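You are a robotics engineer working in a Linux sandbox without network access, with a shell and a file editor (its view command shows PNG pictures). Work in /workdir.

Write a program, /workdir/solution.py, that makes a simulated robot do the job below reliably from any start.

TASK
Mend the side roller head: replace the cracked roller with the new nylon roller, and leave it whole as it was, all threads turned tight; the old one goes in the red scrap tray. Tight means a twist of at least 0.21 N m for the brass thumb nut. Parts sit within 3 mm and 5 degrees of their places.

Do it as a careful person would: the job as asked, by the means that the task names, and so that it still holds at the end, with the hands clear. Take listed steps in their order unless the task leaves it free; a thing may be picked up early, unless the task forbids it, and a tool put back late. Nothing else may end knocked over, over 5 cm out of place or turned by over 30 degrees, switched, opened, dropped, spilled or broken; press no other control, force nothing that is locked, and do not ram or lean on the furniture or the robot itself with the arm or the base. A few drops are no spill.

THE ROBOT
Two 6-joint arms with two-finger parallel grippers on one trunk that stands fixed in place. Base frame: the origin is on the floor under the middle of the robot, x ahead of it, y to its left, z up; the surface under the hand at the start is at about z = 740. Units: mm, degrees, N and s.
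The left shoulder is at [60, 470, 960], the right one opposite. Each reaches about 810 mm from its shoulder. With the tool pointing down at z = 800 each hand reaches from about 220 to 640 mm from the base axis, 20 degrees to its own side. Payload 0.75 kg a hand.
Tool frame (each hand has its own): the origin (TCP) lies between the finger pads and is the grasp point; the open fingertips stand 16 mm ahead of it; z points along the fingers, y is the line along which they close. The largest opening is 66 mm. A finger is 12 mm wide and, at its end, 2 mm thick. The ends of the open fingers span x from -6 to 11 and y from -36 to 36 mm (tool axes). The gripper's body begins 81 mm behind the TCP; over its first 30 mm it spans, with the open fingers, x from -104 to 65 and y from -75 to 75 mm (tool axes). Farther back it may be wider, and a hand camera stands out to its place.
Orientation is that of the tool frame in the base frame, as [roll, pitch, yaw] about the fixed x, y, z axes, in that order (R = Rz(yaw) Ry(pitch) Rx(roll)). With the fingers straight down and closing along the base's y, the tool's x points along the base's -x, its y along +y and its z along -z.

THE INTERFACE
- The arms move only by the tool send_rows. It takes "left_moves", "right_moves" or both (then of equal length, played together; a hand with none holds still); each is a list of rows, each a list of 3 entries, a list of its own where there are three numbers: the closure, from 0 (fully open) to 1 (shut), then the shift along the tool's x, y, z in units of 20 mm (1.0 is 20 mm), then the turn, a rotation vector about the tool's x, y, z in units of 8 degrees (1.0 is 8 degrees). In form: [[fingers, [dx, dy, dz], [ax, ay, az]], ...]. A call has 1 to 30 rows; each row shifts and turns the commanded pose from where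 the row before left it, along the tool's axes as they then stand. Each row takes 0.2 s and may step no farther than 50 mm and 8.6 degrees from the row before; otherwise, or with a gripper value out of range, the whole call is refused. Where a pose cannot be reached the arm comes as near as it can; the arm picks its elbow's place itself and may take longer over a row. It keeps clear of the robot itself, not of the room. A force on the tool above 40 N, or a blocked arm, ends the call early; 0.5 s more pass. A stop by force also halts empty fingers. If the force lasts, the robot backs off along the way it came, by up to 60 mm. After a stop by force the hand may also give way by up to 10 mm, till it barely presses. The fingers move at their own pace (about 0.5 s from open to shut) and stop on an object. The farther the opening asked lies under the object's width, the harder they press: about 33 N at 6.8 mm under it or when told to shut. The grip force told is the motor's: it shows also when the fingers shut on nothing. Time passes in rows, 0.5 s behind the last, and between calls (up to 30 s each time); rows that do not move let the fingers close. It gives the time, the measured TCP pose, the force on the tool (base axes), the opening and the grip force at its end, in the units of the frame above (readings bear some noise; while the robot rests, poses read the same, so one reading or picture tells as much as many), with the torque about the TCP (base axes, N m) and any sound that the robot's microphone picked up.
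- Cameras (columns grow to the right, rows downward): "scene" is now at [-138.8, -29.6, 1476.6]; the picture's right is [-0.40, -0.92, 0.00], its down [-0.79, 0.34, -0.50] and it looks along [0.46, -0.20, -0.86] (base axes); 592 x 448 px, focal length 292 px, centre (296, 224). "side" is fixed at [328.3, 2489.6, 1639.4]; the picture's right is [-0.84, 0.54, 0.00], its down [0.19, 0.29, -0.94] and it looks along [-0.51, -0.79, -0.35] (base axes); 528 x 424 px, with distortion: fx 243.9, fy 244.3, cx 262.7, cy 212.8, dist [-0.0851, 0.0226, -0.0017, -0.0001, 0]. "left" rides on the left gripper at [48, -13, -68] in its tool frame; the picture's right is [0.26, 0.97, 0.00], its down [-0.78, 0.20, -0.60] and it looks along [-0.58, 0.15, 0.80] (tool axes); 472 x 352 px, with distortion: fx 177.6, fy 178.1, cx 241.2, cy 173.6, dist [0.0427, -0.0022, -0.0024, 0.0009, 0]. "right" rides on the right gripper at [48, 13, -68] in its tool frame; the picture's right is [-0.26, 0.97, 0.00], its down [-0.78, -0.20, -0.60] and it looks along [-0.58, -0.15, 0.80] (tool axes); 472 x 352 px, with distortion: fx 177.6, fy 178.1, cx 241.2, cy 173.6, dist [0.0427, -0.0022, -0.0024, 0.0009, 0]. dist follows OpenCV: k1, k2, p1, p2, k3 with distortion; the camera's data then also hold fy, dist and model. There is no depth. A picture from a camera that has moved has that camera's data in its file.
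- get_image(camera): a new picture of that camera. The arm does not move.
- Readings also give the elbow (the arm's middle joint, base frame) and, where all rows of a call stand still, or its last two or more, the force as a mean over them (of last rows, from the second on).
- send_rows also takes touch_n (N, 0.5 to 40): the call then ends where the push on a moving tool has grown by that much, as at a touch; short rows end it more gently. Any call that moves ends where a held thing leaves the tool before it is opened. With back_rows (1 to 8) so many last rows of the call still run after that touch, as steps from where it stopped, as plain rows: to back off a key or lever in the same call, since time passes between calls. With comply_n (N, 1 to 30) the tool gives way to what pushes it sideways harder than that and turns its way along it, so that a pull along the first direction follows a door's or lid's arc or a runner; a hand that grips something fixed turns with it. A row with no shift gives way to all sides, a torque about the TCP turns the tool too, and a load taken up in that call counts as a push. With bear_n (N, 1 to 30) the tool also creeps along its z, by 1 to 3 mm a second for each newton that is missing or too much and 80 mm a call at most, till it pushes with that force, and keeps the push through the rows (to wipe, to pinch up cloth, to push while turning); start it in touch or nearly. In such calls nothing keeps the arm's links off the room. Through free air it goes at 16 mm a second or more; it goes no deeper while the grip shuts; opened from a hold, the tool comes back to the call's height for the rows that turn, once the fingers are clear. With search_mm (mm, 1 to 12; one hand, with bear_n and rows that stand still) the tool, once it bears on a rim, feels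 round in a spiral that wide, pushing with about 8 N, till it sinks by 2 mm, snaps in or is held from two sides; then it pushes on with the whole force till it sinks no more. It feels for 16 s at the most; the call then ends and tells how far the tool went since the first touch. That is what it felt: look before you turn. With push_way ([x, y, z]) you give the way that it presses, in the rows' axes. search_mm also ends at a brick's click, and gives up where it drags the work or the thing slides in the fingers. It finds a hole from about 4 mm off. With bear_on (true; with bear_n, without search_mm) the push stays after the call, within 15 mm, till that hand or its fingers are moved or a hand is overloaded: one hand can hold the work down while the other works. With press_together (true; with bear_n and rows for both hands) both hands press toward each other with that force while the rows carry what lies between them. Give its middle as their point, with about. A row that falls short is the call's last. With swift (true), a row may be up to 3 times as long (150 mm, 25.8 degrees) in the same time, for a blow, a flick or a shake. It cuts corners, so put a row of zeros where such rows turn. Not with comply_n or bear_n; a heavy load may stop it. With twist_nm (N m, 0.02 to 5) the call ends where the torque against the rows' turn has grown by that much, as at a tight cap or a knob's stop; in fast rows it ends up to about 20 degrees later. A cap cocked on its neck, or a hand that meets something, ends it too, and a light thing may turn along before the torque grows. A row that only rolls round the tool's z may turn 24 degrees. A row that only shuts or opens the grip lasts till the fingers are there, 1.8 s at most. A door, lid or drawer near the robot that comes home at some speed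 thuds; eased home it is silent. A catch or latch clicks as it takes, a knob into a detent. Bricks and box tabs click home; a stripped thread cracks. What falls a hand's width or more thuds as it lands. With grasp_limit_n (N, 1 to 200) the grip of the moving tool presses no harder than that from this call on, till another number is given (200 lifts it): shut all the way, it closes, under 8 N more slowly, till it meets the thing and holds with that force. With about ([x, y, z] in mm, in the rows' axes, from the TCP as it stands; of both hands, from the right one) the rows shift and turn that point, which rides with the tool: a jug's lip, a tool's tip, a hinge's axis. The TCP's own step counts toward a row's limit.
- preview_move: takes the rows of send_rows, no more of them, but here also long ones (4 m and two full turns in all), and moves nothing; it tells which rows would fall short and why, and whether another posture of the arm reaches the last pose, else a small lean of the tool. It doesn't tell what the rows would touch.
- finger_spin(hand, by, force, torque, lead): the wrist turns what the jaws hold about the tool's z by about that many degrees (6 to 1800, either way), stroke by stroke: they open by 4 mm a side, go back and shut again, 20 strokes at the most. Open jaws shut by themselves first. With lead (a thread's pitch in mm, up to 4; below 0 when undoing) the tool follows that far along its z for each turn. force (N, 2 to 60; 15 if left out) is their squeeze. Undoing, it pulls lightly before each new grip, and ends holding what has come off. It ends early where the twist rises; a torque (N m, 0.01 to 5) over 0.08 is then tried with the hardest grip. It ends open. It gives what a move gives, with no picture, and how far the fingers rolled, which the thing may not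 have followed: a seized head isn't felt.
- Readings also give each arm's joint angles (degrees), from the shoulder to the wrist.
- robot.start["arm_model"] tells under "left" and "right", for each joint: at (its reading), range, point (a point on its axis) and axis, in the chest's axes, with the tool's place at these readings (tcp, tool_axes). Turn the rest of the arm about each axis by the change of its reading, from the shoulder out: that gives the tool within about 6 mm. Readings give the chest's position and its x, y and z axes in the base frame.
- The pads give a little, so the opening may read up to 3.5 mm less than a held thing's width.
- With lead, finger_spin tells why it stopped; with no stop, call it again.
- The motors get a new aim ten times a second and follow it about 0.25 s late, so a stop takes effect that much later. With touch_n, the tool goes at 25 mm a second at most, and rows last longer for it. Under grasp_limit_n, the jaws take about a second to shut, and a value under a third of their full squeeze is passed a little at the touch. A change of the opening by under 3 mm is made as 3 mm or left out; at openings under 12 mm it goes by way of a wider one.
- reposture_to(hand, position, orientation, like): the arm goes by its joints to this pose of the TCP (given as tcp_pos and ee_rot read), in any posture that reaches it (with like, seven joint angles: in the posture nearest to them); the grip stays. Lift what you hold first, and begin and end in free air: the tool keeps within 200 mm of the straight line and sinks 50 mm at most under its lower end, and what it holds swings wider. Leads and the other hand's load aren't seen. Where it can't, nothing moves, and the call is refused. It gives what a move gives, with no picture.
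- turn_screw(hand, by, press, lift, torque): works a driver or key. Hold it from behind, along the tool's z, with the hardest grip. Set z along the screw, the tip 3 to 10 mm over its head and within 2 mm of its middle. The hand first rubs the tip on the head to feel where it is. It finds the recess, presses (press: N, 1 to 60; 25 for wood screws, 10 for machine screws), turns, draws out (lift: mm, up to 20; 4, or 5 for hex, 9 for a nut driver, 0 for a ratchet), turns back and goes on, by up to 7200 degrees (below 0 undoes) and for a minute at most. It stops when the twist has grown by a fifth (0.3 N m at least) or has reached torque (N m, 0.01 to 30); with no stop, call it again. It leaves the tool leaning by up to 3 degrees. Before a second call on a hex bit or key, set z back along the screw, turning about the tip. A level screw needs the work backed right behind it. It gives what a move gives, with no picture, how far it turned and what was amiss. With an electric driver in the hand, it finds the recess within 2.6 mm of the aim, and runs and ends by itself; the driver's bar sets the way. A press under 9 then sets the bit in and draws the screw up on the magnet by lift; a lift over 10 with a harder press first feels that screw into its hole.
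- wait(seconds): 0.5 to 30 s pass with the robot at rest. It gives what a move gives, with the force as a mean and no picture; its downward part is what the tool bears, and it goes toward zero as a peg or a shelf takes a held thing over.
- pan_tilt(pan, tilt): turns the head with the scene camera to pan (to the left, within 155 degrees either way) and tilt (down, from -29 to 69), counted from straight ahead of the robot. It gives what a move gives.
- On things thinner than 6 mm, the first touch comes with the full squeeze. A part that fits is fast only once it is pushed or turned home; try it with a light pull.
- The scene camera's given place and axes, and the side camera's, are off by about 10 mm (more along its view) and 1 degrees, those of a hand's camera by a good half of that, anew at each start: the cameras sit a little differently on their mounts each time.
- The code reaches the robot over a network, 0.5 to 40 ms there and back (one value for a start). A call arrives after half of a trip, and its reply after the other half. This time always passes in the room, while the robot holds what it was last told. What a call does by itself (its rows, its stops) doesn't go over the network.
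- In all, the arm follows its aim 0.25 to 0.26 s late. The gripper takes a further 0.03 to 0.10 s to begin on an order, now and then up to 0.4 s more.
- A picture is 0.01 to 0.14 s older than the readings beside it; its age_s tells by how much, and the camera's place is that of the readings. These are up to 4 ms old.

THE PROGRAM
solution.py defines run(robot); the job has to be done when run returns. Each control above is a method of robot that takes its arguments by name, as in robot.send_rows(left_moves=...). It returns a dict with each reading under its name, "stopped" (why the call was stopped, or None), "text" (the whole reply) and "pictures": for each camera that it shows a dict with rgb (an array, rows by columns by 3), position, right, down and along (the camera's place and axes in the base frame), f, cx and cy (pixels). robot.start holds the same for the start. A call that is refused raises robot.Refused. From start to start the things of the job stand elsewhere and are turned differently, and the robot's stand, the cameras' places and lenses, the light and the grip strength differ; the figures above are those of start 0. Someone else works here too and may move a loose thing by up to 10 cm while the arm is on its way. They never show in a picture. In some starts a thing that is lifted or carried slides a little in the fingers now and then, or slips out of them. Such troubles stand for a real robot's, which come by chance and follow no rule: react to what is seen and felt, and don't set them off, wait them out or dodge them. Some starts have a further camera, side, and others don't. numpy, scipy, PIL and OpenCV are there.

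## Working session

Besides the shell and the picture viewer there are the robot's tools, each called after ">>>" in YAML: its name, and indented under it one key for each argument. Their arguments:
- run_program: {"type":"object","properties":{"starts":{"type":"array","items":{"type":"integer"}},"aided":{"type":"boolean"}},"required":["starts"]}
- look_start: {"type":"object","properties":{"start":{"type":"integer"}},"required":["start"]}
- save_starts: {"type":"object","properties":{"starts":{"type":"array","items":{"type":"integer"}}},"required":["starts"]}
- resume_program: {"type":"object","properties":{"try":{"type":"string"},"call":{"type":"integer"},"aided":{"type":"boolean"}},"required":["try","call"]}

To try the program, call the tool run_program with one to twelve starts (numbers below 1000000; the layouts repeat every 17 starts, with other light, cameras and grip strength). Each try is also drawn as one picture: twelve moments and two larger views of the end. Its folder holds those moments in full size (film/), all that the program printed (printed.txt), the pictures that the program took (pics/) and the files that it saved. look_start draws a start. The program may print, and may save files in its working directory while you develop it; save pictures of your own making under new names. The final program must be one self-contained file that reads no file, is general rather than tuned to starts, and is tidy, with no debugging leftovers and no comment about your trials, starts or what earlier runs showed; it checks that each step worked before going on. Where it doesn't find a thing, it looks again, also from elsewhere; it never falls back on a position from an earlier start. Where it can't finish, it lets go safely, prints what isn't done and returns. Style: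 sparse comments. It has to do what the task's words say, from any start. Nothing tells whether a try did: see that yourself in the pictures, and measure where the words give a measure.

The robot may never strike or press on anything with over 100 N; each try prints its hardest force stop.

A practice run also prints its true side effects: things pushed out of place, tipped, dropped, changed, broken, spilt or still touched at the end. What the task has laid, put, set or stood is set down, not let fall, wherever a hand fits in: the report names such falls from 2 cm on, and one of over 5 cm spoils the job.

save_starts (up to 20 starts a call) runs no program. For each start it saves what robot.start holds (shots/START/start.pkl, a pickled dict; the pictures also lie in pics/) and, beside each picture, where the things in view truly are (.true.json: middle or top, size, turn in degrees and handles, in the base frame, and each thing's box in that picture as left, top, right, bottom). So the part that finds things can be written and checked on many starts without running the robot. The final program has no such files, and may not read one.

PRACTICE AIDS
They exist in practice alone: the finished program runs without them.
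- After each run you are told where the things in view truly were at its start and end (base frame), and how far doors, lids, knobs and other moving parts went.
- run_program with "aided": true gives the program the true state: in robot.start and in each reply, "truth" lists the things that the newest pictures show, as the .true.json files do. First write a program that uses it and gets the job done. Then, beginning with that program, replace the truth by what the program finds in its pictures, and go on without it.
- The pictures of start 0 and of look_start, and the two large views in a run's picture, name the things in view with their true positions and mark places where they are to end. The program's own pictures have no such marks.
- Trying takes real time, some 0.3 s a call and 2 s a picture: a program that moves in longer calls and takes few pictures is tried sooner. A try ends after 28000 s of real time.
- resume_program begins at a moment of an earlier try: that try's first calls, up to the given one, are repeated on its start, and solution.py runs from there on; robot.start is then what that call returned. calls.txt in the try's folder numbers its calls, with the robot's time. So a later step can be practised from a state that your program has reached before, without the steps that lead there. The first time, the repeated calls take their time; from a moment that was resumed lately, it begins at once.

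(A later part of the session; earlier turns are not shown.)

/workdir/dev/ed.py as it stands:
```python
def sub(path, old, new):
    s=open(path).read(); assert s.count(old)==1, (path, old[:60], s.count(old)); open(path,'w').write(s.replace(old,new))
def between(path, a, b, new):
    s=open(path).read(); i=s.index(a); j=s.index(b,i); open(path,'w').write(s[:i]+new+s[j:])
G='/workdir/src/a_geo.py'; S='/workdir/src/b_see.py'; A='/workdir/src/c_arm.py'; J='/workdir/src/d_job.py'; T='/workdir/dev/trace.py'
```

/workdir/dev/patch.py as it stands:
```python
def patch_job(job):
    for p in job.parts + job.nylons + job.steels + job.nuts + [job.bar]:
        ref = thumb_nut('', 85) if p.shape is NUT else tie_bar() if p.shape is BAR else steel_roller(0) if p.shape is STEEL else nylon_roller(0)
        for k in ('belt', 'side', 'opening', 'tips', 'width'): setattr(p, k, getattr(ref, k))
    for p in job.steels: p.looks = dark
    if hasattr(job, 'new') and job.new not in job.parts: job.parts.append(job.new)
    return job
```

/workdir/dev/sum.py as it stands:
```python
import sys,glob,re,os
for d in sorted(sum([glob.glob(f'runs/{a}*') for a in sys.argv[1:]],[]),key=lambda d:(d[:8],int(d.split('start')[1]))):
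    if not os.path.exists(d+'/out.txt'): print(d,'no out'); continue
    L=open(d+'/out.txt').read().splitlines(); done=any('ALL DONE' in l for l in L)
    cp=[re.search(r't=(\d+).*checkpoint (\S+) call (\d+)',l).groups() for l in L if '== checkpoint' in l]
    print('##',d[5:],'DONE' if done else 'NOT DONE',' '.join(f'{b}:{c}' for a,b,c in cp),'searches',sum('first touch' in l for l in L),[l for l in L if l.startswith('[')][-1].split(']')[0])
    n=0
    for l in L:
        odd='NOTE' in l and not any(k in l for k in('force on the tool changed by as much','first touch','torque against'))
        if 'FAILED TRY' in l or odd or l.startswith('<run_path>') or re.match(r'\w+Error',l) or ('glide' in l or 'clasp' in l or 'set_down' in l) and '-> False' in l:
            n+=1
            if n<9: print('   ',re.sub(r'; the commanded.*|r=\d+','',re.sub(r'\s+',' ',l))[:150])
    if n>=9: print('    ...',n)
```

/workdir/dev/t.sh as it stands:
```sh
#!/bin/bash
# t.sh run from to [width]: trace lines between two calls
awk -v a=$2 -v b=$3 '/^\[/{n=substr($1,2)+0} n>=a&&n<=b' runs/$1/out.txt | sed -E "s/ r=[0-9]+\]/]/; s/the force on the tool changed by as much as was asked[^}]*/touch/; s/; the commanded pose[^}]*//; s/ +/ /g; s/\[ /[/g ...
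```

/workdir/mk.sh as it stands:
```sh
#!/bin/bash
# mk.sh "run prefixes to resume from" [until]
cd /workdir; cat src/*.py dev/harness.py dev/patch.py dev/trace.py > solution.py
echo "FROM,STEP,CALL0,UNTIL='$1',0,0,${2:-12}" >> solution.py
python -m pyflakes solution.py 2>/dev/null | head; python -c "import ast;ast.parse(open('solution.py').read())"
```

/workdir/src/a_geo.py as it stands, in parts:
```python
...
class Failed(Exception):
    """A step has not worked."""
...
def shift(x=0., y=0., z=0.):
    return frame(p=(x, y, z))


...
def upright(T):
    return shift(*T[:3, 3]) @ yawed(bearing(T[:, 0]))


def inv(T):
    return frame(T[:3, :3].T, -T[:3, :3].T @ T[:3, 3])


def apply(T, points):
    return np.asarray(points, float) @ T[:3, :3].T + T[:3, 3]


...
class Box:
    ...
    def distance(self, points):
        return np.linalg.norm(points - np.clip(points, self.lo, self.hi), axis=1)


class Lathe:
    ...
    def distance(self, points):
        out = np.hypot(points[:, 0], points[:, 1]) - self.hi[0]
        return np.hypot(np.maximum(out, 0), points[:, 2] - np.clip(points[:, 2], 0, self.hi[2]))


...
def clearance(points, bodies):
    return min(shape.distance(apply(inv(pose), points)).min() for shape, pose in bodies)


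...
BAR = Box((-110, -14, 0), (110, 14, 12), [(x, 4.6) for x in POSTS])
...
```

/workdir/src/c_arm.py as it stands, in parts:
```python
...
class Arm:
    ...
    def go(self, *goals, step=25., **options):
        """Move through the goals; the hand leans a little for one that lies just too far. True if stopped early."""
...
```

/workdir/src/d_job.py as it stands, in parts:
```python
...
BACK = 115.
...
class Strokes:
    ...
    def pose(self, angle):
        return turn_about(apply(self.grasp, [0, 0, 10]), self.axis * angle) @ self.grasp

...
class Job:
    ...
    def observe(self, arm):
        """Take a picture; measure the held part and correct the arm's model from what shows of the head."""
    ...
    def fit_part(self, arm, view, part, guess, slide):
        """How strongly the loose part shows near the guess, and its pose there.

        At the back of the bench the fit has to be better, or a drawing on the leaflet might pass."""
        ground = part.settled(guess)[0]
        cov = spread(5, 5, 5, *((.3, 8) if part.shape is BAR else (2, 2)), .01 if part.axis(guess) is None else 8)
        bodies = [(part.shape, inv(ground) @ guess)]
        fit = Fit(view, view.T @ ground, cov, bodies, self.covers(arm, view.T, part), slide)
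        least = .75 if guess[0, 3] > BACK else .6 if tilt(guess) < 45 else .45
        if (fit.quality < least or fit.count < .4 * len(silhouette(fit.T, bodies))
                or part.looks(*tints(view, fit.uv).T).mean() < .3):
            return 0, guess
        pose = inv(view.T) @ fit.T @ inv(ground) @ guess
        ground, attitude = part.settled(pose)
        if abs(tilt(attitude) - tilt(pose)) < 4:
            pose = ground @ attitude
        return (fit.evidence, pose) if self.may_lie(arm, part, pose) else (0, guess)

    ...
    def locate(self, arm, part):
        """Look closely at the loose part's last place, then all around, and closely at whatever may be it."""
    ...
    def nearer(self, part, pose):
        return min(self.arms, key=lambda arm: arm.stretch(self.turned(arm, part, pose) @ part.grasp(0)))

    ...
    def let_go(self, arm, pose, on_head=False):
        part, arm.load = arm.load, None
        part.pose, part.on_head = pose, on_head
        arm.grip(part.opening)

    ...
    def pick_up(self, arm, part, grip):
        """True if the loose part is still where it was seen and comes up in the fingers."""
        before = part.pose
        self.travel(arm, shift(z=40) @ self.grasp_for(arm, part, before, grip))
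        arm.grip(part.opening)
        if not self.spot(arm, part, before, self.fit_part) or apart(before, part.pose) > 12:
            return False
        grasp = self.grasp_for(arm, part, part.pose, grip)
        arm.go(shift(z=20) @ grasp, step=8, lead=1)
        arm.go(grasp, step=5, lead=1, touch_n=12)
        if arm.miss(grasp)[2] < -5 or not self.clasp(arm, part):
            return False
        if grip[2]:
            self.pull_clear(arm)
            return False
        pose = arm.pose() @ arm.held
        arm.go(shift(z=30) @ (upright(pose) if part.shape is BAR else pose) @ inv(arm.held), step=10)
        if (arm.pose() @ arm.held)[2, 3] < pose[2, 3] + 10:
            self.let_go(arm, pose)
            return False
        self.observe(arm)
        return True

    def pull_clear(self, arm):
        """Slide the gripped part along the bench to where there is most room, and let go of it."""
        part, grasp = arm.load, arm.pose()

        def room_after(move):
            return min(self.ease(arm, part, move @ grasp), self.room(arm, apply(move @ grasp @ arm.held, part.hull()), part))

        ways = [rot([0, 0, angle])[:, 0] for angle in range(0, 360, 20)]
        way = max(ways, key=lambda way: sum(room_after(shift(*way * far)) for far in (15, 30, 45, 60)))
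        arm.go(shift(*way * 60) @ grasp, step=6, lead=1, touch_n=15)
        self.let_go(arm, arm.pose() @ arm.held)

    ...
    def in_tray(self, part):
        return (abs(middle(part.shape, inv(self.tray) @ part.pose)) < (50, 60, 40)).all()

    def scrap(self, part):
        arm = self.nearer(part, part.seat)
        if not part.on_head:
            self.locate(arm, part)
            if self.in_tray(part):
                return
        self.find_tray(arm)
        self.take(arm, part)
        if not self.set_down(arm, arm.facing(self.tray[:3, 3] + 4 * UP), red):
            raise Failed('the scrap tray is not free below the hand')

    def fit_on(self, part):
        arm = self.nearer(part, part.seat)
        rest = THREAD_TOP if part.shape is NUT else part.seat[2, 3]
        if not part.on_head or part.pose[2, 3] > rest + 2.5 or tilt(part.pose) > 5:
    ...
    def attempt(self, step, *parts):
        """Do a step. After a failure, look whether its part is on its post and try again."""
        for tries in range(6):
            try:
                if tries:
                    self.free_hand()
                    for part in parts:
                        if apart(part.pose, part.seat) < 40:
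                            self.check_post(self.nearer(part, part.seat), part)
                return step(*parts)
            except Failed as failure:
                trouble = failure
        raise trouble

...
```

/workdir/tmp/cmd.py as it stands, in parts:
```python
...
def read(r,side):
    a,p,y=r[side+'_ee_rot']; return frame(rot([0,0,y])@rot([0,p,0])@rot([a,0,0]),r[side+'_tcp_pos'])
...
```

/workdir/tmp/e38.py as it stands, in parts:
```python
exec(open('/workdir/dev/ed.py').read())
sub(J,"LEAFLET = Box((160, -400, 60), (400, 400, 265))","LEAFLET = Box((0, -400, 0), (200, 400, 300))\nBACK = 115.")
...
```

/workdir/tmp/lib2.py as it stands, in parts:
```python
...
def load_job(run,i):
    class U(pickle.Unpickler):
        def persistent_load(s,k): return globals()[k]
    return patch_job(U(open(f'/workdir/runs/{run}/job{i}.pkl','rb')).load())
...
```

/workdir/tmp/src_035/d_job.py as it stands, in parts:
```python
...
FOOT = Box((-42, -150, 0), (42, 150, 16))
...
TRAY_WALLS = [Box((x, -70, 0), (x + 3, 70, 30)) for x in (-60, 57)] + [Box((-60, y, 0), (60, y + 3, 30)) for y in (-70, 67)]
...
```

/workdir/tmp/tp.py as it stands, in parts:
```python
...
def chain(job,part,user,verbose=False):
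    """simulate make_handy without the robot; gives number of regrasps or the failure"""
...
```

```bash
cd /workdir && cat > tmp/tp2.py <<'E'
import sys
__name__='x'
exec(open('/workdir/tmp/tp.py').read())
run=sys.argv[1]
job=load_job(run,1); part=job.new; user=job.nearer(part,part.seat); out=[run+' '+str(job.right.head[:3,3].round())]
for x in range(240,-241,-40):
    row=''
    for y in range(400,-201,-40):
        part.pose=shift(x,y); part.on_head=False
        hull=apply(part.pose,part.hull())
        if clearance(hull,[(FOOT,shift())]+[(w,job.tray) for w in TRAY_WALLS])<3 or FOOT.distance(part.pose[None,:3,3])[0]<1: row+=' #'; continue
        r=chain(job,part,user); row+=' '+(str(r) if isinstance(r,int) else r[2].upper())
    out.append(f'{x:5d} {row}')
print('\n'.join(out))
E
for r in 037_start23 037_start24 037_start25 037_start36 035_start5; do OMP_NUM_THREADS=1 python tmp/tp2.py $r > tmp/tp2_$r.txt & done; wait; cat tmp/tp2_*.txt; nproc
```

```text
035_start5 [ 465. -180.  740.]
  240  1 1 1 1 G G G G G 1 1 1 1 1 1 0
  200  1 1 1 1 1 1 G 1 1 1 1 1 0 0 0 0
  160  1 1 1 1 1 1 1 1 1 1 0 0 0 0 0 0
  120  1 1 1 1 1 1 1 1 0 0 0 0 0 0 0 0
   80  1 1 1 1 1 1 1 1 G 1 1 G G 1 0 #
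   40  1 1 1 1 1 1 # # # # # # # # # #
    0  1 1 1 1 1 0 # # # # # # # # # #
  -40  1 1 1 1 0 0 # # # # # # # # # #
  -80  1 1 1 1 0 0 0 0 0 0 0 0 0 0 0 0
 -120  1 1 1 0 0 0 0 0 0 0 0 0 0 0 0 0
 -160  1 1 1 0 0 0 0 0 0 0 0 0 0 0 0 0
 -200  1 1 1 0 0 0 0 0 0 0 0 0 0 0 0 1
 -240  1 1 1 1 0 0 0 0 0 0 0 0 0 0 1 1
037_start23 [447. -62. 739.]
  240  1 1 1 1 1 1 G G G G G 1 1 1 1 1
  200  1 1 1 1 1 1 1 1 G 1 1 1 1 1 0 0
  160  1 1 1 1 1 1 1 1 1 1 1 1 0 0 0 0
  120  1 1 1 1 1 1 1 1 1 G 1 0 0 0 0 0
   80  1 1 1 1 1 1 1 1 G G G G 1 1 0 #
   40  1 1 1 1 1 1 # # # # # # # # # #
    0  1 1 1 1 1 1 # # # # # # # # # #
  -40  1 1 1 1 1 1 # # # # # # # # # #
  -80  1 1 1 1 1 1 0 0 0 0 0 0 0 0 0 0
 -120  1 1 1 1 1 1 0 0 0 0 0 0 0 0 0 0
 -160  1 1 1 1 1 0 0 0 0 0 0 0 0 0 0 0
 -200  1 1 1 1 1 1 0 0 0 0 0 0 0 0 0 0
 -240  1 1 1 1 1 1 1 1 1 1 1 1 1 1 0 0
037_start24 [506. -67. 740.]
  240  1 1 1 1 G G G G G G G G G G 1 1
  200  1 1 1 1 1 1 G G G G G 1 1 1 1 1
  160  1 1 1 1 1 1 1 1 G G G 1 1 1 1 0
  120  1 1 1 1 1 1 1 1 G G G G 1 0 0 0
   80  1 1 1 1 1 1 1 1 G G G G G 1 0 #
   40  1 1 1 1 1 1 # # # # # # # # # #
    0  1 1 1 1 1 1 # # # # # # # # # #
  -40  1 1 1 1 1 1 # # # # # # # # # #
  -80  1 1 1 1 1 1 1 0 0 0 0 0 0 0 0 0
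 -120  1 1 1 1 1 1 0 0 0 0 0 0 0 0 0 0
 -160  1 1 1 1 1 1 0 0 0 0 0 0 0 0 0 0
 -200  1 1 1 1 1 0 0 0 0 0 0 0 0 0 0 0
 -240  1 1 1 1 1 0 0 0 0 0 0 0 0 0 0 0
037_start25 [453. -21. 739.]
  240  1 1 1 1 1 1 1 1 G G G G 1 1 1 1
  200  1 1 1 1 1 1 1 1 1 1 G 1 1 1 1 0
  160  1 1 1 1 1 1 1 1 1 1 1 1 1 0 0 0
  120  1 1 1 1 1 1 1 1 1 G G G 0 0 0 0
   80  1 1 1 1 1 1 1 1 G G G G G 1 0 #
   40  1 1 1 1 1 1 # # # # # # # # # #
    0  1 1 1 1 1 1 # # # # # # # # # #
  -40  1 1 1 1 1 1 # # # # # # # # # #
  -80  1 1 1 1 1 1 1 1 0 0 0 0 0 0 0 0
 -120  1 1 1 1 1 1 1 0 0 0 0 0 0 0 0 0
 -160  1 1 1 1 1 1 0 0 0 0 0 0 0 0 0 0
 -200  1 1 1 1 1 1 1 0 0 0 0 0 0 0 0 0
 -240  1 1 1 1 1 1 1 1 0 0 1 1 1 1 0 0
037_start36 [ 500. -119.  740.]
  240  1 1 G G G G G G G G G G 1 1 1 1
  200  1 1 1 1 G G G G G G 1 1 1 1 1 1
  160  1 1 1 1 1 1 G G G 1 1 1 1 0 0 0
  120  1 1 1 1 1 1 1 1 G G 1 0 0 0 0 0
   80  1 1 1 1 1 1 1 1 G G G G G 1 0 #
   40  1 1 1 1 1 1 # # # # # # # # # #
    0  1 1 1 1 1 1 # # # # # # # # # #
  -40  1 1 1 1 1 1 # # # # # # # # # #
  -80  1 1 1 1 1 1 0 0 0 0 0 0 0 0 0 0
 -120  1 1 1 1 1 0 0 0 0 0 0 0 0 0 0 0
 -160  1 1 1 1 1 0 0 0 0 0 0 0 0 0 0 0
 -200  1 1 1 1 0 0 0 0 0 0 0 0 0 0 0 0
 -240  1 1 1 1 0 0 0 0 0 0 0 0 0 0 0 0
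2
```

```bash
cd /workdir && ./mk.sh "" 2
```

```text
(no output)
```

>>> run_program:
  starts: [23,40,57,35,50]
  aided: true

```text
start 23: the program ran to its end; ended at 185 s after 59 calls; force stops 0; side effects: none; picture: runs/039_start23/film.png
truly, at the start (base frame, mm): nylon roller middle [450.0, 15.0, 784.0], turned -90.0 degrees; steel roller middle [450.0, 15.0, 818.0], turned -90.0 degrees; nylon roller middle [617.0, 103.0, 760.0], turned 130.0 degrees; steel roller middle [450.0, -70.0, 818.0], turned -90.0 degrees; nylon roller middle [450.0, -155.0, 784.0], turned -90.0 degrees; steel roller middle [450.0, -155.0, 818.0], turned -90.0 degrees; tie bar middle [450.0, -70.0, 839.0], turned -90.0 degrees; brass thumb nut middle [450.0, 15.0, 853.0], turned -90.0 degrees; brass thumb nut middle [450.0, -155.0, 853.0], turned -90.0 degrees; cracked roller middle [450.0, -70.0, 784.0], turned -90.0 degrees; former scrap top [465.0, -345.0, 744.0], turned -90.0 degrees; red scrap tray middle [465.0, -345.0, 755.0], turned -90.0 degrees; hose spigot middle [433.0, 336.0, 765.0], turned -90.0 degrees
truly, at the end (base frame, mm): nylon roller middle [450.0, 15.0, 784.0], turned -90.0 degrees; steel roller middle [450.0, 15.0, 818.0], turned -90.0 degrees; nylon roller middle [310.0, 69.0, 760.0], turned 82.0 degrees; nylon roller middle [450.0, -155.0, 784.0], turned -90.0 degrees; steel roller middle [450.0, -155.0, 818.0], turned -90.0 degrees; tie bar middle [450.0, -70.0, 839.0], turned -90.0 degrees; brass thumb nut middle [450.0, -155.0, 853.0], turned -90.0 degrees; cracked roller middle [450.0, -70.0, 784.0], turned -90.0 degrees; former scrap top [465.0, -345.0, 744.0], turned -90.0 degrees; hose spigot middle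 [433.0, 336.0, 765.0], turned -90.0 degrees; drain plug middle [443.0, 408.0, 765.0], turned -90.0 degrees; black thumb nut middle [510.0, 336.0, 756.0], turned 90.0 degrees; black thumb nut middle [510.0, 408.0, 756.0], turned 90.0 degrees; float ball middle [573.0, 408.0, 769.0], turned 90.0 degrees; vent cap middle [573.0, 336.0, 757.0], turned 90.0 degrees; red scrap tray middle [465.0, -345.0, 755.0], turned -90.0 degrees

start 40: the program ran to its end; ended at 141 s after 51 calls; force stops 0; side effects: none; picture: runs/039_start40/film.png
truly, at the start (base frame, mm): nylon roller middle [450.0, 15.0, 784.0], turned -90.0 degrees; steel roller middle [450.0, 15.0, 818.0], turned -90.0 degrees; nylon roller middle [617.0, 103.0, 760.0], turned 130.0 degrees; nylon roller middle [450.0, -155.0, 784.0], turned -90.0 degrees; steel roller middle [450.0, -155.0, 818.0], turned -90.0 degrees; tie bar middle [450.0, -70.0, 839.0], turned -90.0 degrees; brass thumb nut middle [450.0, 15.0, 853.0], turned -90.0 degrees; brass thumb nut middle [450.0, -155.0, 853.0], turned -90.0 degrees; cracked roller middle [450.0, -70.0, 784.0], turned -90.0 degrees; former scrap top [465.0, -345.0, 744.0], turned -90.0 degrees; hose spigot middle [433.0, 336.0, 765.0], turned -90.0 degrees; red scrap tray middle [465.0, -345.0, 755.0], turned -90.0 degrees
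truly, at the end (base frame, mm): nylon roller middle [450.0, 15.0, 784.0], turned -90.0 degrees; steel roller middle [450.0, 15.0, 818.0], turned -90.0 degrees; nylon roller middle [315.0, 66.0, 760.0], turned 76.0 degrees; steel roller middle [450.0, -70.0, 818.0], turned -90.0 degrees; nylon roller middle [450.0, -155.0, 784.0], turned -90.0 degrees; steel roller middle [450.0, -155.0, 818.0], turned -90.0 degrees; tie bar middle [450.0, -70.0, 839.0], turned -90.0 degrees; brass thumb nut middle [450.0, 15.0, 853.0], turned -90.0 degrees; brass thumb nut middle [450.0, -155.0, 853.0], turned -90.0 degrees; cracked roller middle [450.0, -70.0, 784.0], turned -90.0 degrees; former scrap top [465.0, -345.0, 744.0], turned -90.0 degrees; hose spigot middle [433.0, 336.0, 765.0], turned -90.0 degrees; drain plug middle [443.0, 408.0, 765.0], turned -90.0 degrees; black thumb nut middle [510.0, 336.0, 756.0], turned 90.0 degrees; black thumb nut middle [510.0, 408.0, 756.0], turned 90.0 degrees; float ball middle [573.0, 408.0, 769.0], turned 90.0 degrees

start 57: the program ran to its end; ended at 140 s after 51 calls; force stops 0; side effects: none; picture: runs/039_start57/film.png
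truly, at the start (base frame, mm): nylon roller middle [450.0, 15.0, 784.0], turned -90.0 degrees; steel roller middle [450.0, 15.0, 818.0], turned -90.0 degrees; nylon roller middle [617.0, 103.0, 760.0], turned 130.0 degrees; steel roller middle [450.0, -70.0, 818.0], turned -90.0 degrees; nylon roller middle [450.0, -155.0, 784.0], turned -90.0 degrees; steel roller middle [450.0, -155.0, 818.0], turned -90.0 degrees; tie bar middle [450.0, -70.0, 839.0], turned -90.0 degrees; brass thumb nut middle [450.0, 15.0, 853.0], turned -90.0 degrees; brass thumb nut middle [450.0, -155.0, 853.0], turned -90.0 degrees; cracked roller middle [450.0, -70.0, 784.0], turned -90.0 degrees; former scrap top [465.0, -345.0, 744.0], turned -90.0 degrees; red scrap tray middle [465.0, -345.0, 755.0], turned -90.0 degrees
truly, at the end (base frame, mm): nylon roller middle [450.0, 15.0, 784.0], turned -90.0 degrees; steel roller middle [450.0, 15.0, 818.0], turned -90.0 degrees; nylon roller middle [314.0, 67.0, 760.0], turned 83.0 degrees; steel roller middle [450.0, -70.0, 818.0], turned -90.0 degrees; nylon roller middle [450.0, -155.0, 784.0], turned -90.0 degrees; steel roller middle [450.0, -155.0, 818.0], turned -90.0 degrees; tie bar middle [450.0, -70.0, 839.0], turned -90.0 degrees; brass thumb nut middle [450.0, 15.0, 853.0], turned -90.0 degrees; brass thumb nut middle [450.0, -155.0, 853.0], turned -90.0 degrees; cracked roller middle [450.0, -70.0, 784.0], turned -90.0 degrees; former scrap top [465.0, -345.0, 744.0], turned -90.0 degrees; hose spigot middle [433.0, 336.0, 765.0], turned -90.0 degrees; drain plug middle [443.0, 408.0, 765.0], turned -90.0 degrees; black thumb nut middle [510.0, 336.0, 756.0], turned 90.0 degrees; black thumb nut middle [510.0, 408.0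, 756.0], turned 90.0 degrees; float ball middle [573.0, 408.0, 769.0], turned 90.0 degrees

start 35: the program ran to its end; ended at 183 s after 61 calls; force stops 0; side effects: none; picture: runs/039_start35/film.png
truly, at the start (base frame, mm): nylon roller middle [450.0, 15.0, 784.0], turned -90.0 degrees; steel roller middle [450.0, 15.0, 818.0], turned -90.0 degrees; nylon roller middle [576.0, 161.0, 760.0], turned 5.0 degrees; steel roller middle [450.0, -70.0, 818.0], turned -90.0 degrees; nylon roller middle [450.0, -155.0, 784.0], turned -90.0 degrees; steel roller middle [450.0, -155.0, 818.0], turned -90.0 degrees; tie bar middle [450.0, -70.0, 839.0], turned -90.0 degrees; brass thumb nut middle [450.0, 15.0, 853.0], turned -90.0 degrees; brass thumb nut middle [450.0, -155.0, 853.0], turned -90.0 degrees; cracked roller middle [450.0, -70.0, 784.0], turned -90.0 degrees; former scrap top [465.0, -345.0, 744.0], turned -90.0 degrees; red scrap tray middle [465.0, -345.0, 755.0], turned -90.0 degrees; hose spigot middle [433.0, 336.0, 765.0], turned -90.0 degrees; drain plug middle [443.0, 408.0, 765.0], turned -90.0 degrees; vent cap middle [573.0, 336.0, 757.0], turned 90.0 degrees
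truly, at the end (base frame, mm): nylon roller middle [450.0, 15.0, 784.0], turned -90.0 degrees; steel roller middle [450.0, 15.0, 818.0], turned -90.0 degrees; nylon roller middle [312.0, 70.0, 760.0], turned -72.0 degrees; nylon roller middle [450.0, -155.0, 784.0], turned -90.0 degrees; steel roller middle [450.0, -155.0, 818.0], turned -90.0 degrees; tie bar middle [450.0, -70.0, 839.0], turned -90.0 degrees; brass thumb nut middle [450.0, 15.0, 853.0], turned -90.0 degrees; brass thumb nut middle [450.0, -155.0, 853.0], turned -90.0 degrees; cracked roller middle [450.0, -70.0, 784.0], turned -90.0 degrees; former scrap top [465.0, -345.0, 744.0], turned -90.0 degrees; hose spigot middle [433.0, 336.0, 765.0], turned -90.0 degrees; drain plug middle [443.0, 408.0, 765.0], turned -90.0 degrees; black thumb nut middle [510.0, 336.0, 756.0], turned 90.0 degrees; black thumb nut middle [510.0, 408.0, 756.0], turned 90.0 degrees; float ball middle [573.0, 408.0, 769.0], turned 90.0 degrees; vent cap middle [573.0, 336.0, 757.0], turned 90.0 degrees

start 50: the program ran to its end; ended at 109 s after 47 calls; force stops 0; side effects: none; picture: runs/039_start50/film.png
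truly, at the start (base frame, mm): nylon roller middle [500.0, 15.0, 784.0], turned -90.0 degrees; nylon roller middle [541.0, 160.0, 760.0], turned 70.0 degrees; nylon roller middle [500.0, -155.0, 784.0], turned -90.0 degrees; steel roller middle [500.0, -155.0, 818.0], turned -90.0 degrees; tie bar middle [500.0, -70.0, 839.0], turned -90.0 degrees; brass thumb nut middle [500.0, -155.0, 853.0], turned -90.0 degrees; cracked roller middle [500.0, -70.0, 784.0], turned -90.0 degrees; former scrap top [515.0, -345.0, 744.0], turned -90.0 degrees; leaf basket middle [485.0, 875.0, 776.0], turned 90.0 degrees; red scrap tray middle [515.0, -345.0, 755.0], turned -90.0 degrees; filter lid middle [640.0, 640.0, 803.0], turned -90.0 degrees; drain plug middle [493.0, 408.0, 765.0], turned -90.0 degrees; coarse screen middle [615.0, 858.0, 784.0], turned -90.0 degrees; weir plate middle [615.0, 900.0, 784.0], turned -90.0 degrees
truly, at the end (base frame, mm): nylon roller middle [500.0, 15.0, 784.0], turned -90.0 degrees; steel roller middle [500.0, 15.0, 818.0], turned -90.0 degrees; nylon roller middle [348.0, 50.0, 760.0], turned 48.0 degrees; steel roller middle [500.0, -70.0, 818.0], turned -90.0 degrees; nylon roller middle [500.0, -155.0, 784.0], turned -90.0 degrees; steel roller middle [500.0, -155.0, 818.0], turned -90.0 degrees; tie bar middle [500.0, -70.0, 839.0], turned -90.0 degrees; brass thumb nut middle [500.0, 15.0, 853.0], turned -90.0 degrees; brass thumb nut middle [500.0, -155.0, 853.0], turned -90.0 degrees; cracked roller middle [500.0, -70.0, 784.0], turned -90.0 degrees; former scrap top [515.0, -345.0, 744.0], turned -90.0 degrees; hose spigot middle [483.0, 336.0, 765.0], turned -90.0 degrees; drain plug middle [493.0, 408.0, 765.0], turned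 -90.0 degrees; roller leaflet middle [719.0, 5.0, 873.0], turned -92.0 degrees; black thumb nut middle [560.0, 336.0, 756.0], turned 90.0 degrees; black thumb nut middle [560.0, 408.0, 756.0], turned 90.0 degrees
```

```bash
cd /workdir && cp -r src tmp/src_039; python dev/sum.py 039; dev/t.sh 039_start23 23 60 170 | grep -v observe;  dev/t.sh 039_start35 23 62 170 | grep -v observe
```

```text
## 039_start23 NOT DONE 0:0 1:22 2:59 searches 0 [59 t=185 r=253
## 039_start35 NOT DONE 0:0 1:22 2:61 searches 0 [61 t=183 r=248
## 039_start40 NOT DONE 0:0 1:22 2:51 searches 0 [51 t=141 r=192
## 039_start50 NOT DONE 0:0 1:22 2:47 searches 0 [47 t=109 r=135
## 039_start57 NOT DONE 0:0 1:22 2:51 searches 0 [51 t=140 r=196
[25 t=38] spot R new nylon roller [-100. 200. 0.] fit_any_way -> False [-100. 200. 0.] tilt0 TRUE [170. 168. 21.]t0 part q0.00 n173 x[6. -1.1 2.6 -0.1 0.3 -0.] | part q0.
[27 t=42] sightings R new nylon roller -> () TRUE [170. 168. 20.]t0 part q1.00 n36 x[1. -1.7 1.3 0.4 -0.1 0.] | part q0.90 n115 x[-11.7 2.9 8.3 -0.3 -2. -0.] | part q0.90
[30 t=74] sightings L new nylon roller -> ([-52.2 -35. 91.9] [-44.6 118.8 93.4] [9.1 100.6 28.2]) tilt107 tilt107 tilt107 TRUE [159. 170. 21.]t0 part q0.97 n29 x[2.4 0.6 
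[33 t=108] spot R new nylon roller [-52.2 -35. 91.9] fit_any_way -> False [-100. 200. 0.] tilt0 TRUE [170. 168. 20.]t0 part q0.39 n148 x[7.2 6.2 3.1 -0.4 0.4 0.1] | part 
[35 t=111] spot R new nylon roller [-44.6 118.8 93.4] fit_any_way -> False [-100. 200. 0.] tilt0 TRUE [169. 168. 20.]t0 part q0.20 n156 x[-9.2 -5.8 1.8 0.4 0.1 -0.1] | pa
[38 t=121] spot L new nylon roller [9.1 100.6 28.2] fit_any_way -> False [-100. 200. 0.] tilt0 TRUE [160. 170. 22.]t0 part q0.32 n114 x[6.1 2.9 -6.3 -0.1 0.5 6.3] | part 
[40 t=125] sightings L new nylon roller -> ([167.3 173.2 0.7] [-10.1 97. 90.] [-6.9 111.4 90.2]) tilt0 tilt107 tilt107 TRUE [161. 172. 22.]t0 part q1.00 n29 x[0.3 1.1 -2.
[42 t=154] spot L new nylon roller [167.3 173.2 0.7] fit_any_way -> True [166.6 173.2 1.1] tilt0 TRUE [161. 172. 22.]t0 part q0.94 n172 x[-0.3 -0.1 0.4 -0.2 -1.3 -0.] | p
[42 t=154] any_grip new nylon roller -> (L (0 27 0)) 
[45 t=158] spot L new nylon roller [166.6 173.2 1.1] fit_part -> True [166.8 173.7 0.4] tilt0 TRUE [161. 172. 22.]t0 part q0.91 n168 x[0.5 0.4 -0.7 -0.4 -0.8 -0.]
[48 t=163] clasp L new nylon roller -> True tcp[164.5 176.2 42.7] w39.9 load[167.3 174.5 0.4] tilt[0. -0.] F[-3.7, 3.3, 2.7] tw-0.03
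[50 t=164] pick_up L new nylon roller (0 27 0) -> True tcp[161.2 179.2 57.8] w38.6 load[164.1 177.9 12.] tilt[-0.1 -1.1] F[1.9, -1.3, -3.7] tw0.03
[54 t=174] NOTE {'stopped in row 6 (left hand)': "touch} 
[54 t=174] lower L [-140. 140. 0.] 4 -> 0.59 tcp[-140.4 142.2 46.6] w38.6 load[-140.1 139.8 0.6] tilt[-0. 0.2] F[-0.6, -0.4, 2.6] tw-0.02
[55 t=175] let_go L [-140.1 139.8 0.6] -> None tcp[-141.5 142.1 46.8] w66.0 F[2.2, -1.5, -0.6] tw-0.03
[56 t=176] set_down L [-140. 140. 0.] -> True tcp[-142.8 146.6 87.2] w66.0 F[0.5, -0.3, -2.5] tw0.01
[59 t=185] spot R new nylon roller [-140.1 139.8 0.6] fit_any_way -> True [-141. 139. 1.5] tilt0 TRUE [-138. 135. 21.]t0 part q0.99 n170 x[-0.3 0.8 0.9 -0.7 -1.1 0.] | pa
[59 t=185] make_handy R new nylon roller -> (0 2 0) tcp[-154.4 111.9 95.2] w66.0 F[0.6, 0.5, 1.1] tw-0.02
[59 t=185] ===== checkpoint 2 call 59
[25 t=37] spot R new nylon roller [-100. 200. 0.] fit_any_way -> False [-100. 200. 0.] tilt0 TRUE [129. 232. 20.]t0 part q0.00 n172 x[0.6 0.3 0.2 0. 0.1 0.] | part q0.00 
[27 t=41] sightings R new nylon roller -> ([-17.4 69.5 87.3]) tilt107 TRUE [129. 231. 19.]t0 part q0.97 n32 x[1.4 -1.8 1.1 0.1 -0. -0.] | part q0.92 n26 x[3.4 -0.1 -1. 0.
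[29 t=68] spot R new nylon roller [-17.4 69.5 87.3] fit_any_way -> False [-100. 200. 0.] tilt0 TRUE [128. 232. 19.]t0 part q0.42 n91 x[4.6 2. -5.9 -0.1 1.1 2.] | part q0.
[32 t=76] sightings L new nylon roller -> ([-37.2 126.1 93.4] [-51.9 -32.8 95.3] [-25.4 408.9 32.4]) tilt107 tilt107 tilt107 TRUE [130. 241. 20.]t0 part q0.90 n82 x[0.4 -
[35 t=109] spot R new nylon roller [-37.2 126.1 93.4] fit_any_way -> False [-100. 200. 0.] tilt0 TRUE [128. 231. 19.]t0 part q0.28 n138 x[-8. 1.9 5.2 -0.2 -0.2 -1.5] | pa
[37 t=112] spot R new nylon roller [-51.9 -32.8 95.3] fit_any_way -> False [-100. 200. 0.] tilt0 TRUE [127. 232. 18.]t0 part q0.44 n102 x[6.5 -2.4 -0.1 0.1 0.5 -4.1] | pa
[40 t=120] spot L new nylon roller [-25.4 408.9 32.4] fit_any_way -> False [-100. 200. 0.] tilt0 TRUE [130. 241. 20.]t0 part q0.48 n159 x[10.1 0.5 -3.6 -0. 1.3 -0.3] | pa
[42 t=124] sightings L new nylon roller -> ([125.2 232.4 2.8] [125. 232.5 3.2]) tilt0 tilt0 TRUE [130. 241. 21.]t0 part q0.97 n92 x[-0.1 6.7 10.3 -2. -0. -0.] | part q0.9
[44 t=152] spot L new nylon roller [125.2 232.4 2.8] fit_any_way -> True [124.6 232.2 -0.6] tilt0 TRUE [130. 241. 21.]t0 part q0.87 n171 x[-0.6 0. -3.4 -1. 0.3 -0.] | par
[44 t=152] any_grip new nylon roller -> (L (25 15 0)) 
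[47 t=156] spot L new nylon roller [124.6 232.2 -0.6] fit_part -> True [124.4 232.4 1.8] tilt0 TRUE [130. 241. 21.]t0 part q0.76 n164 x[0.1 0.2 2.5 -0.3 -0.4 0.]
[50 t=160] clasp L new nylon roller -> True tcp[120.8 232.1 42.8] w40.0 load[124.3 231.6 1.8] tilt[-0.1 0.] F[-0.8, 0.5, 3.7] tw0.02
[52 t=162] pick_up L new nylon roller (25 15 0) -> True tcp[116.9 234. 59.9] w40.0 load[120.3 234. 18.4] tilt[0.8 0.3] F[1.0, -1.2, -3.0] tw-0.02
[56 t=171] NOTE {'stopped in row 7 (left hand)': "touch} 
[56 t=171] lower L [-140. 140. 0.] 4 -> 0.89 tcp[-139.7 144.5 42.4] w40.0 load[-139.6 140.6 0.9] tilt[-0.2 0.] F[0.7, 1.0, 2.1] tw0.07
[57 t=172] let_go L [-139.6 140.6 0.9] -> None tcp[-141.1 146.2 42.2] w66.0 F[0.0, 0.1, -1.1] tw0.02
[58 t=174] set_down L [-140. 140. 0.] -> True tcp[-143.5 147.5 81.1] w66.0 F[0.6, -0.1, -1.8] tw0.04
[61 t=183] spot R new nylon roller [-139.6 140.6 0.9] fit_any_way -> True [-138.9 140.7 0.7] tilt0 TRUE [-137. 141. 21.]t0 part q0.97 n174 x[0.5 -0.9 -0.2 -0.6 -1.5 0.] |
[61 t=183] make_handy R new nylon roller -> (0 2 0) tcp[-152.2 110.3 95.] w66.0 F[-0.4, 1.2, 0.8] tw-0.02
[61 t=183] ===== checkpoint 2 call 61
```

```bash
cd /workdir && cat > tmp/e40.py <<'E'
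exec(open('/workdir/dev/ed.py').read())
between(J,"        pose = arm.pose() @ arm.held\n        arm.go(shift(z=30)","    def pull_clear",'''        pose = arm.pose() @ arm.held
        for _ in range(3):
            arm.go(shift(z=30) @ (upright(pose) if part.shape is BAR else pose) @ inv(arm.held), step=10)
            if (arm.pose() @ arm.held)[2, 3] > pose[2, 3] + 10:
                self.observe(arm)
                return True
        self.let_go(arm, pose)
        return False

''')
sub(J,'''        At the back of the bench the fit has to be better, or a drawing on the leaflet might pass."""''',
'''        Toward the leaflet and the other things on the bench, the fit has to be better."""''')
sub(J,"least = .75 if guess[0, 3] > BACK else","least = .68 if guess[0, 3] > BACK or guess[1, 3] > 350 else")
sub(J,'''            raise Failed('the scrap tray is not free below the hand')
''','''            raise Failed('the scrap tray is not free below the hand')
        self.locate(arm, part)
        if not self.in_tray(part):
            raise Failed(f'the {part.name} is not in the scrap tray')
''')
sub(J,"            except Failed as failure:","            except (Failed, self.robot.Refused) as failure:")
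E
python tmp/e40.py; ./mk.sh ""
```

```text
(no output)
```

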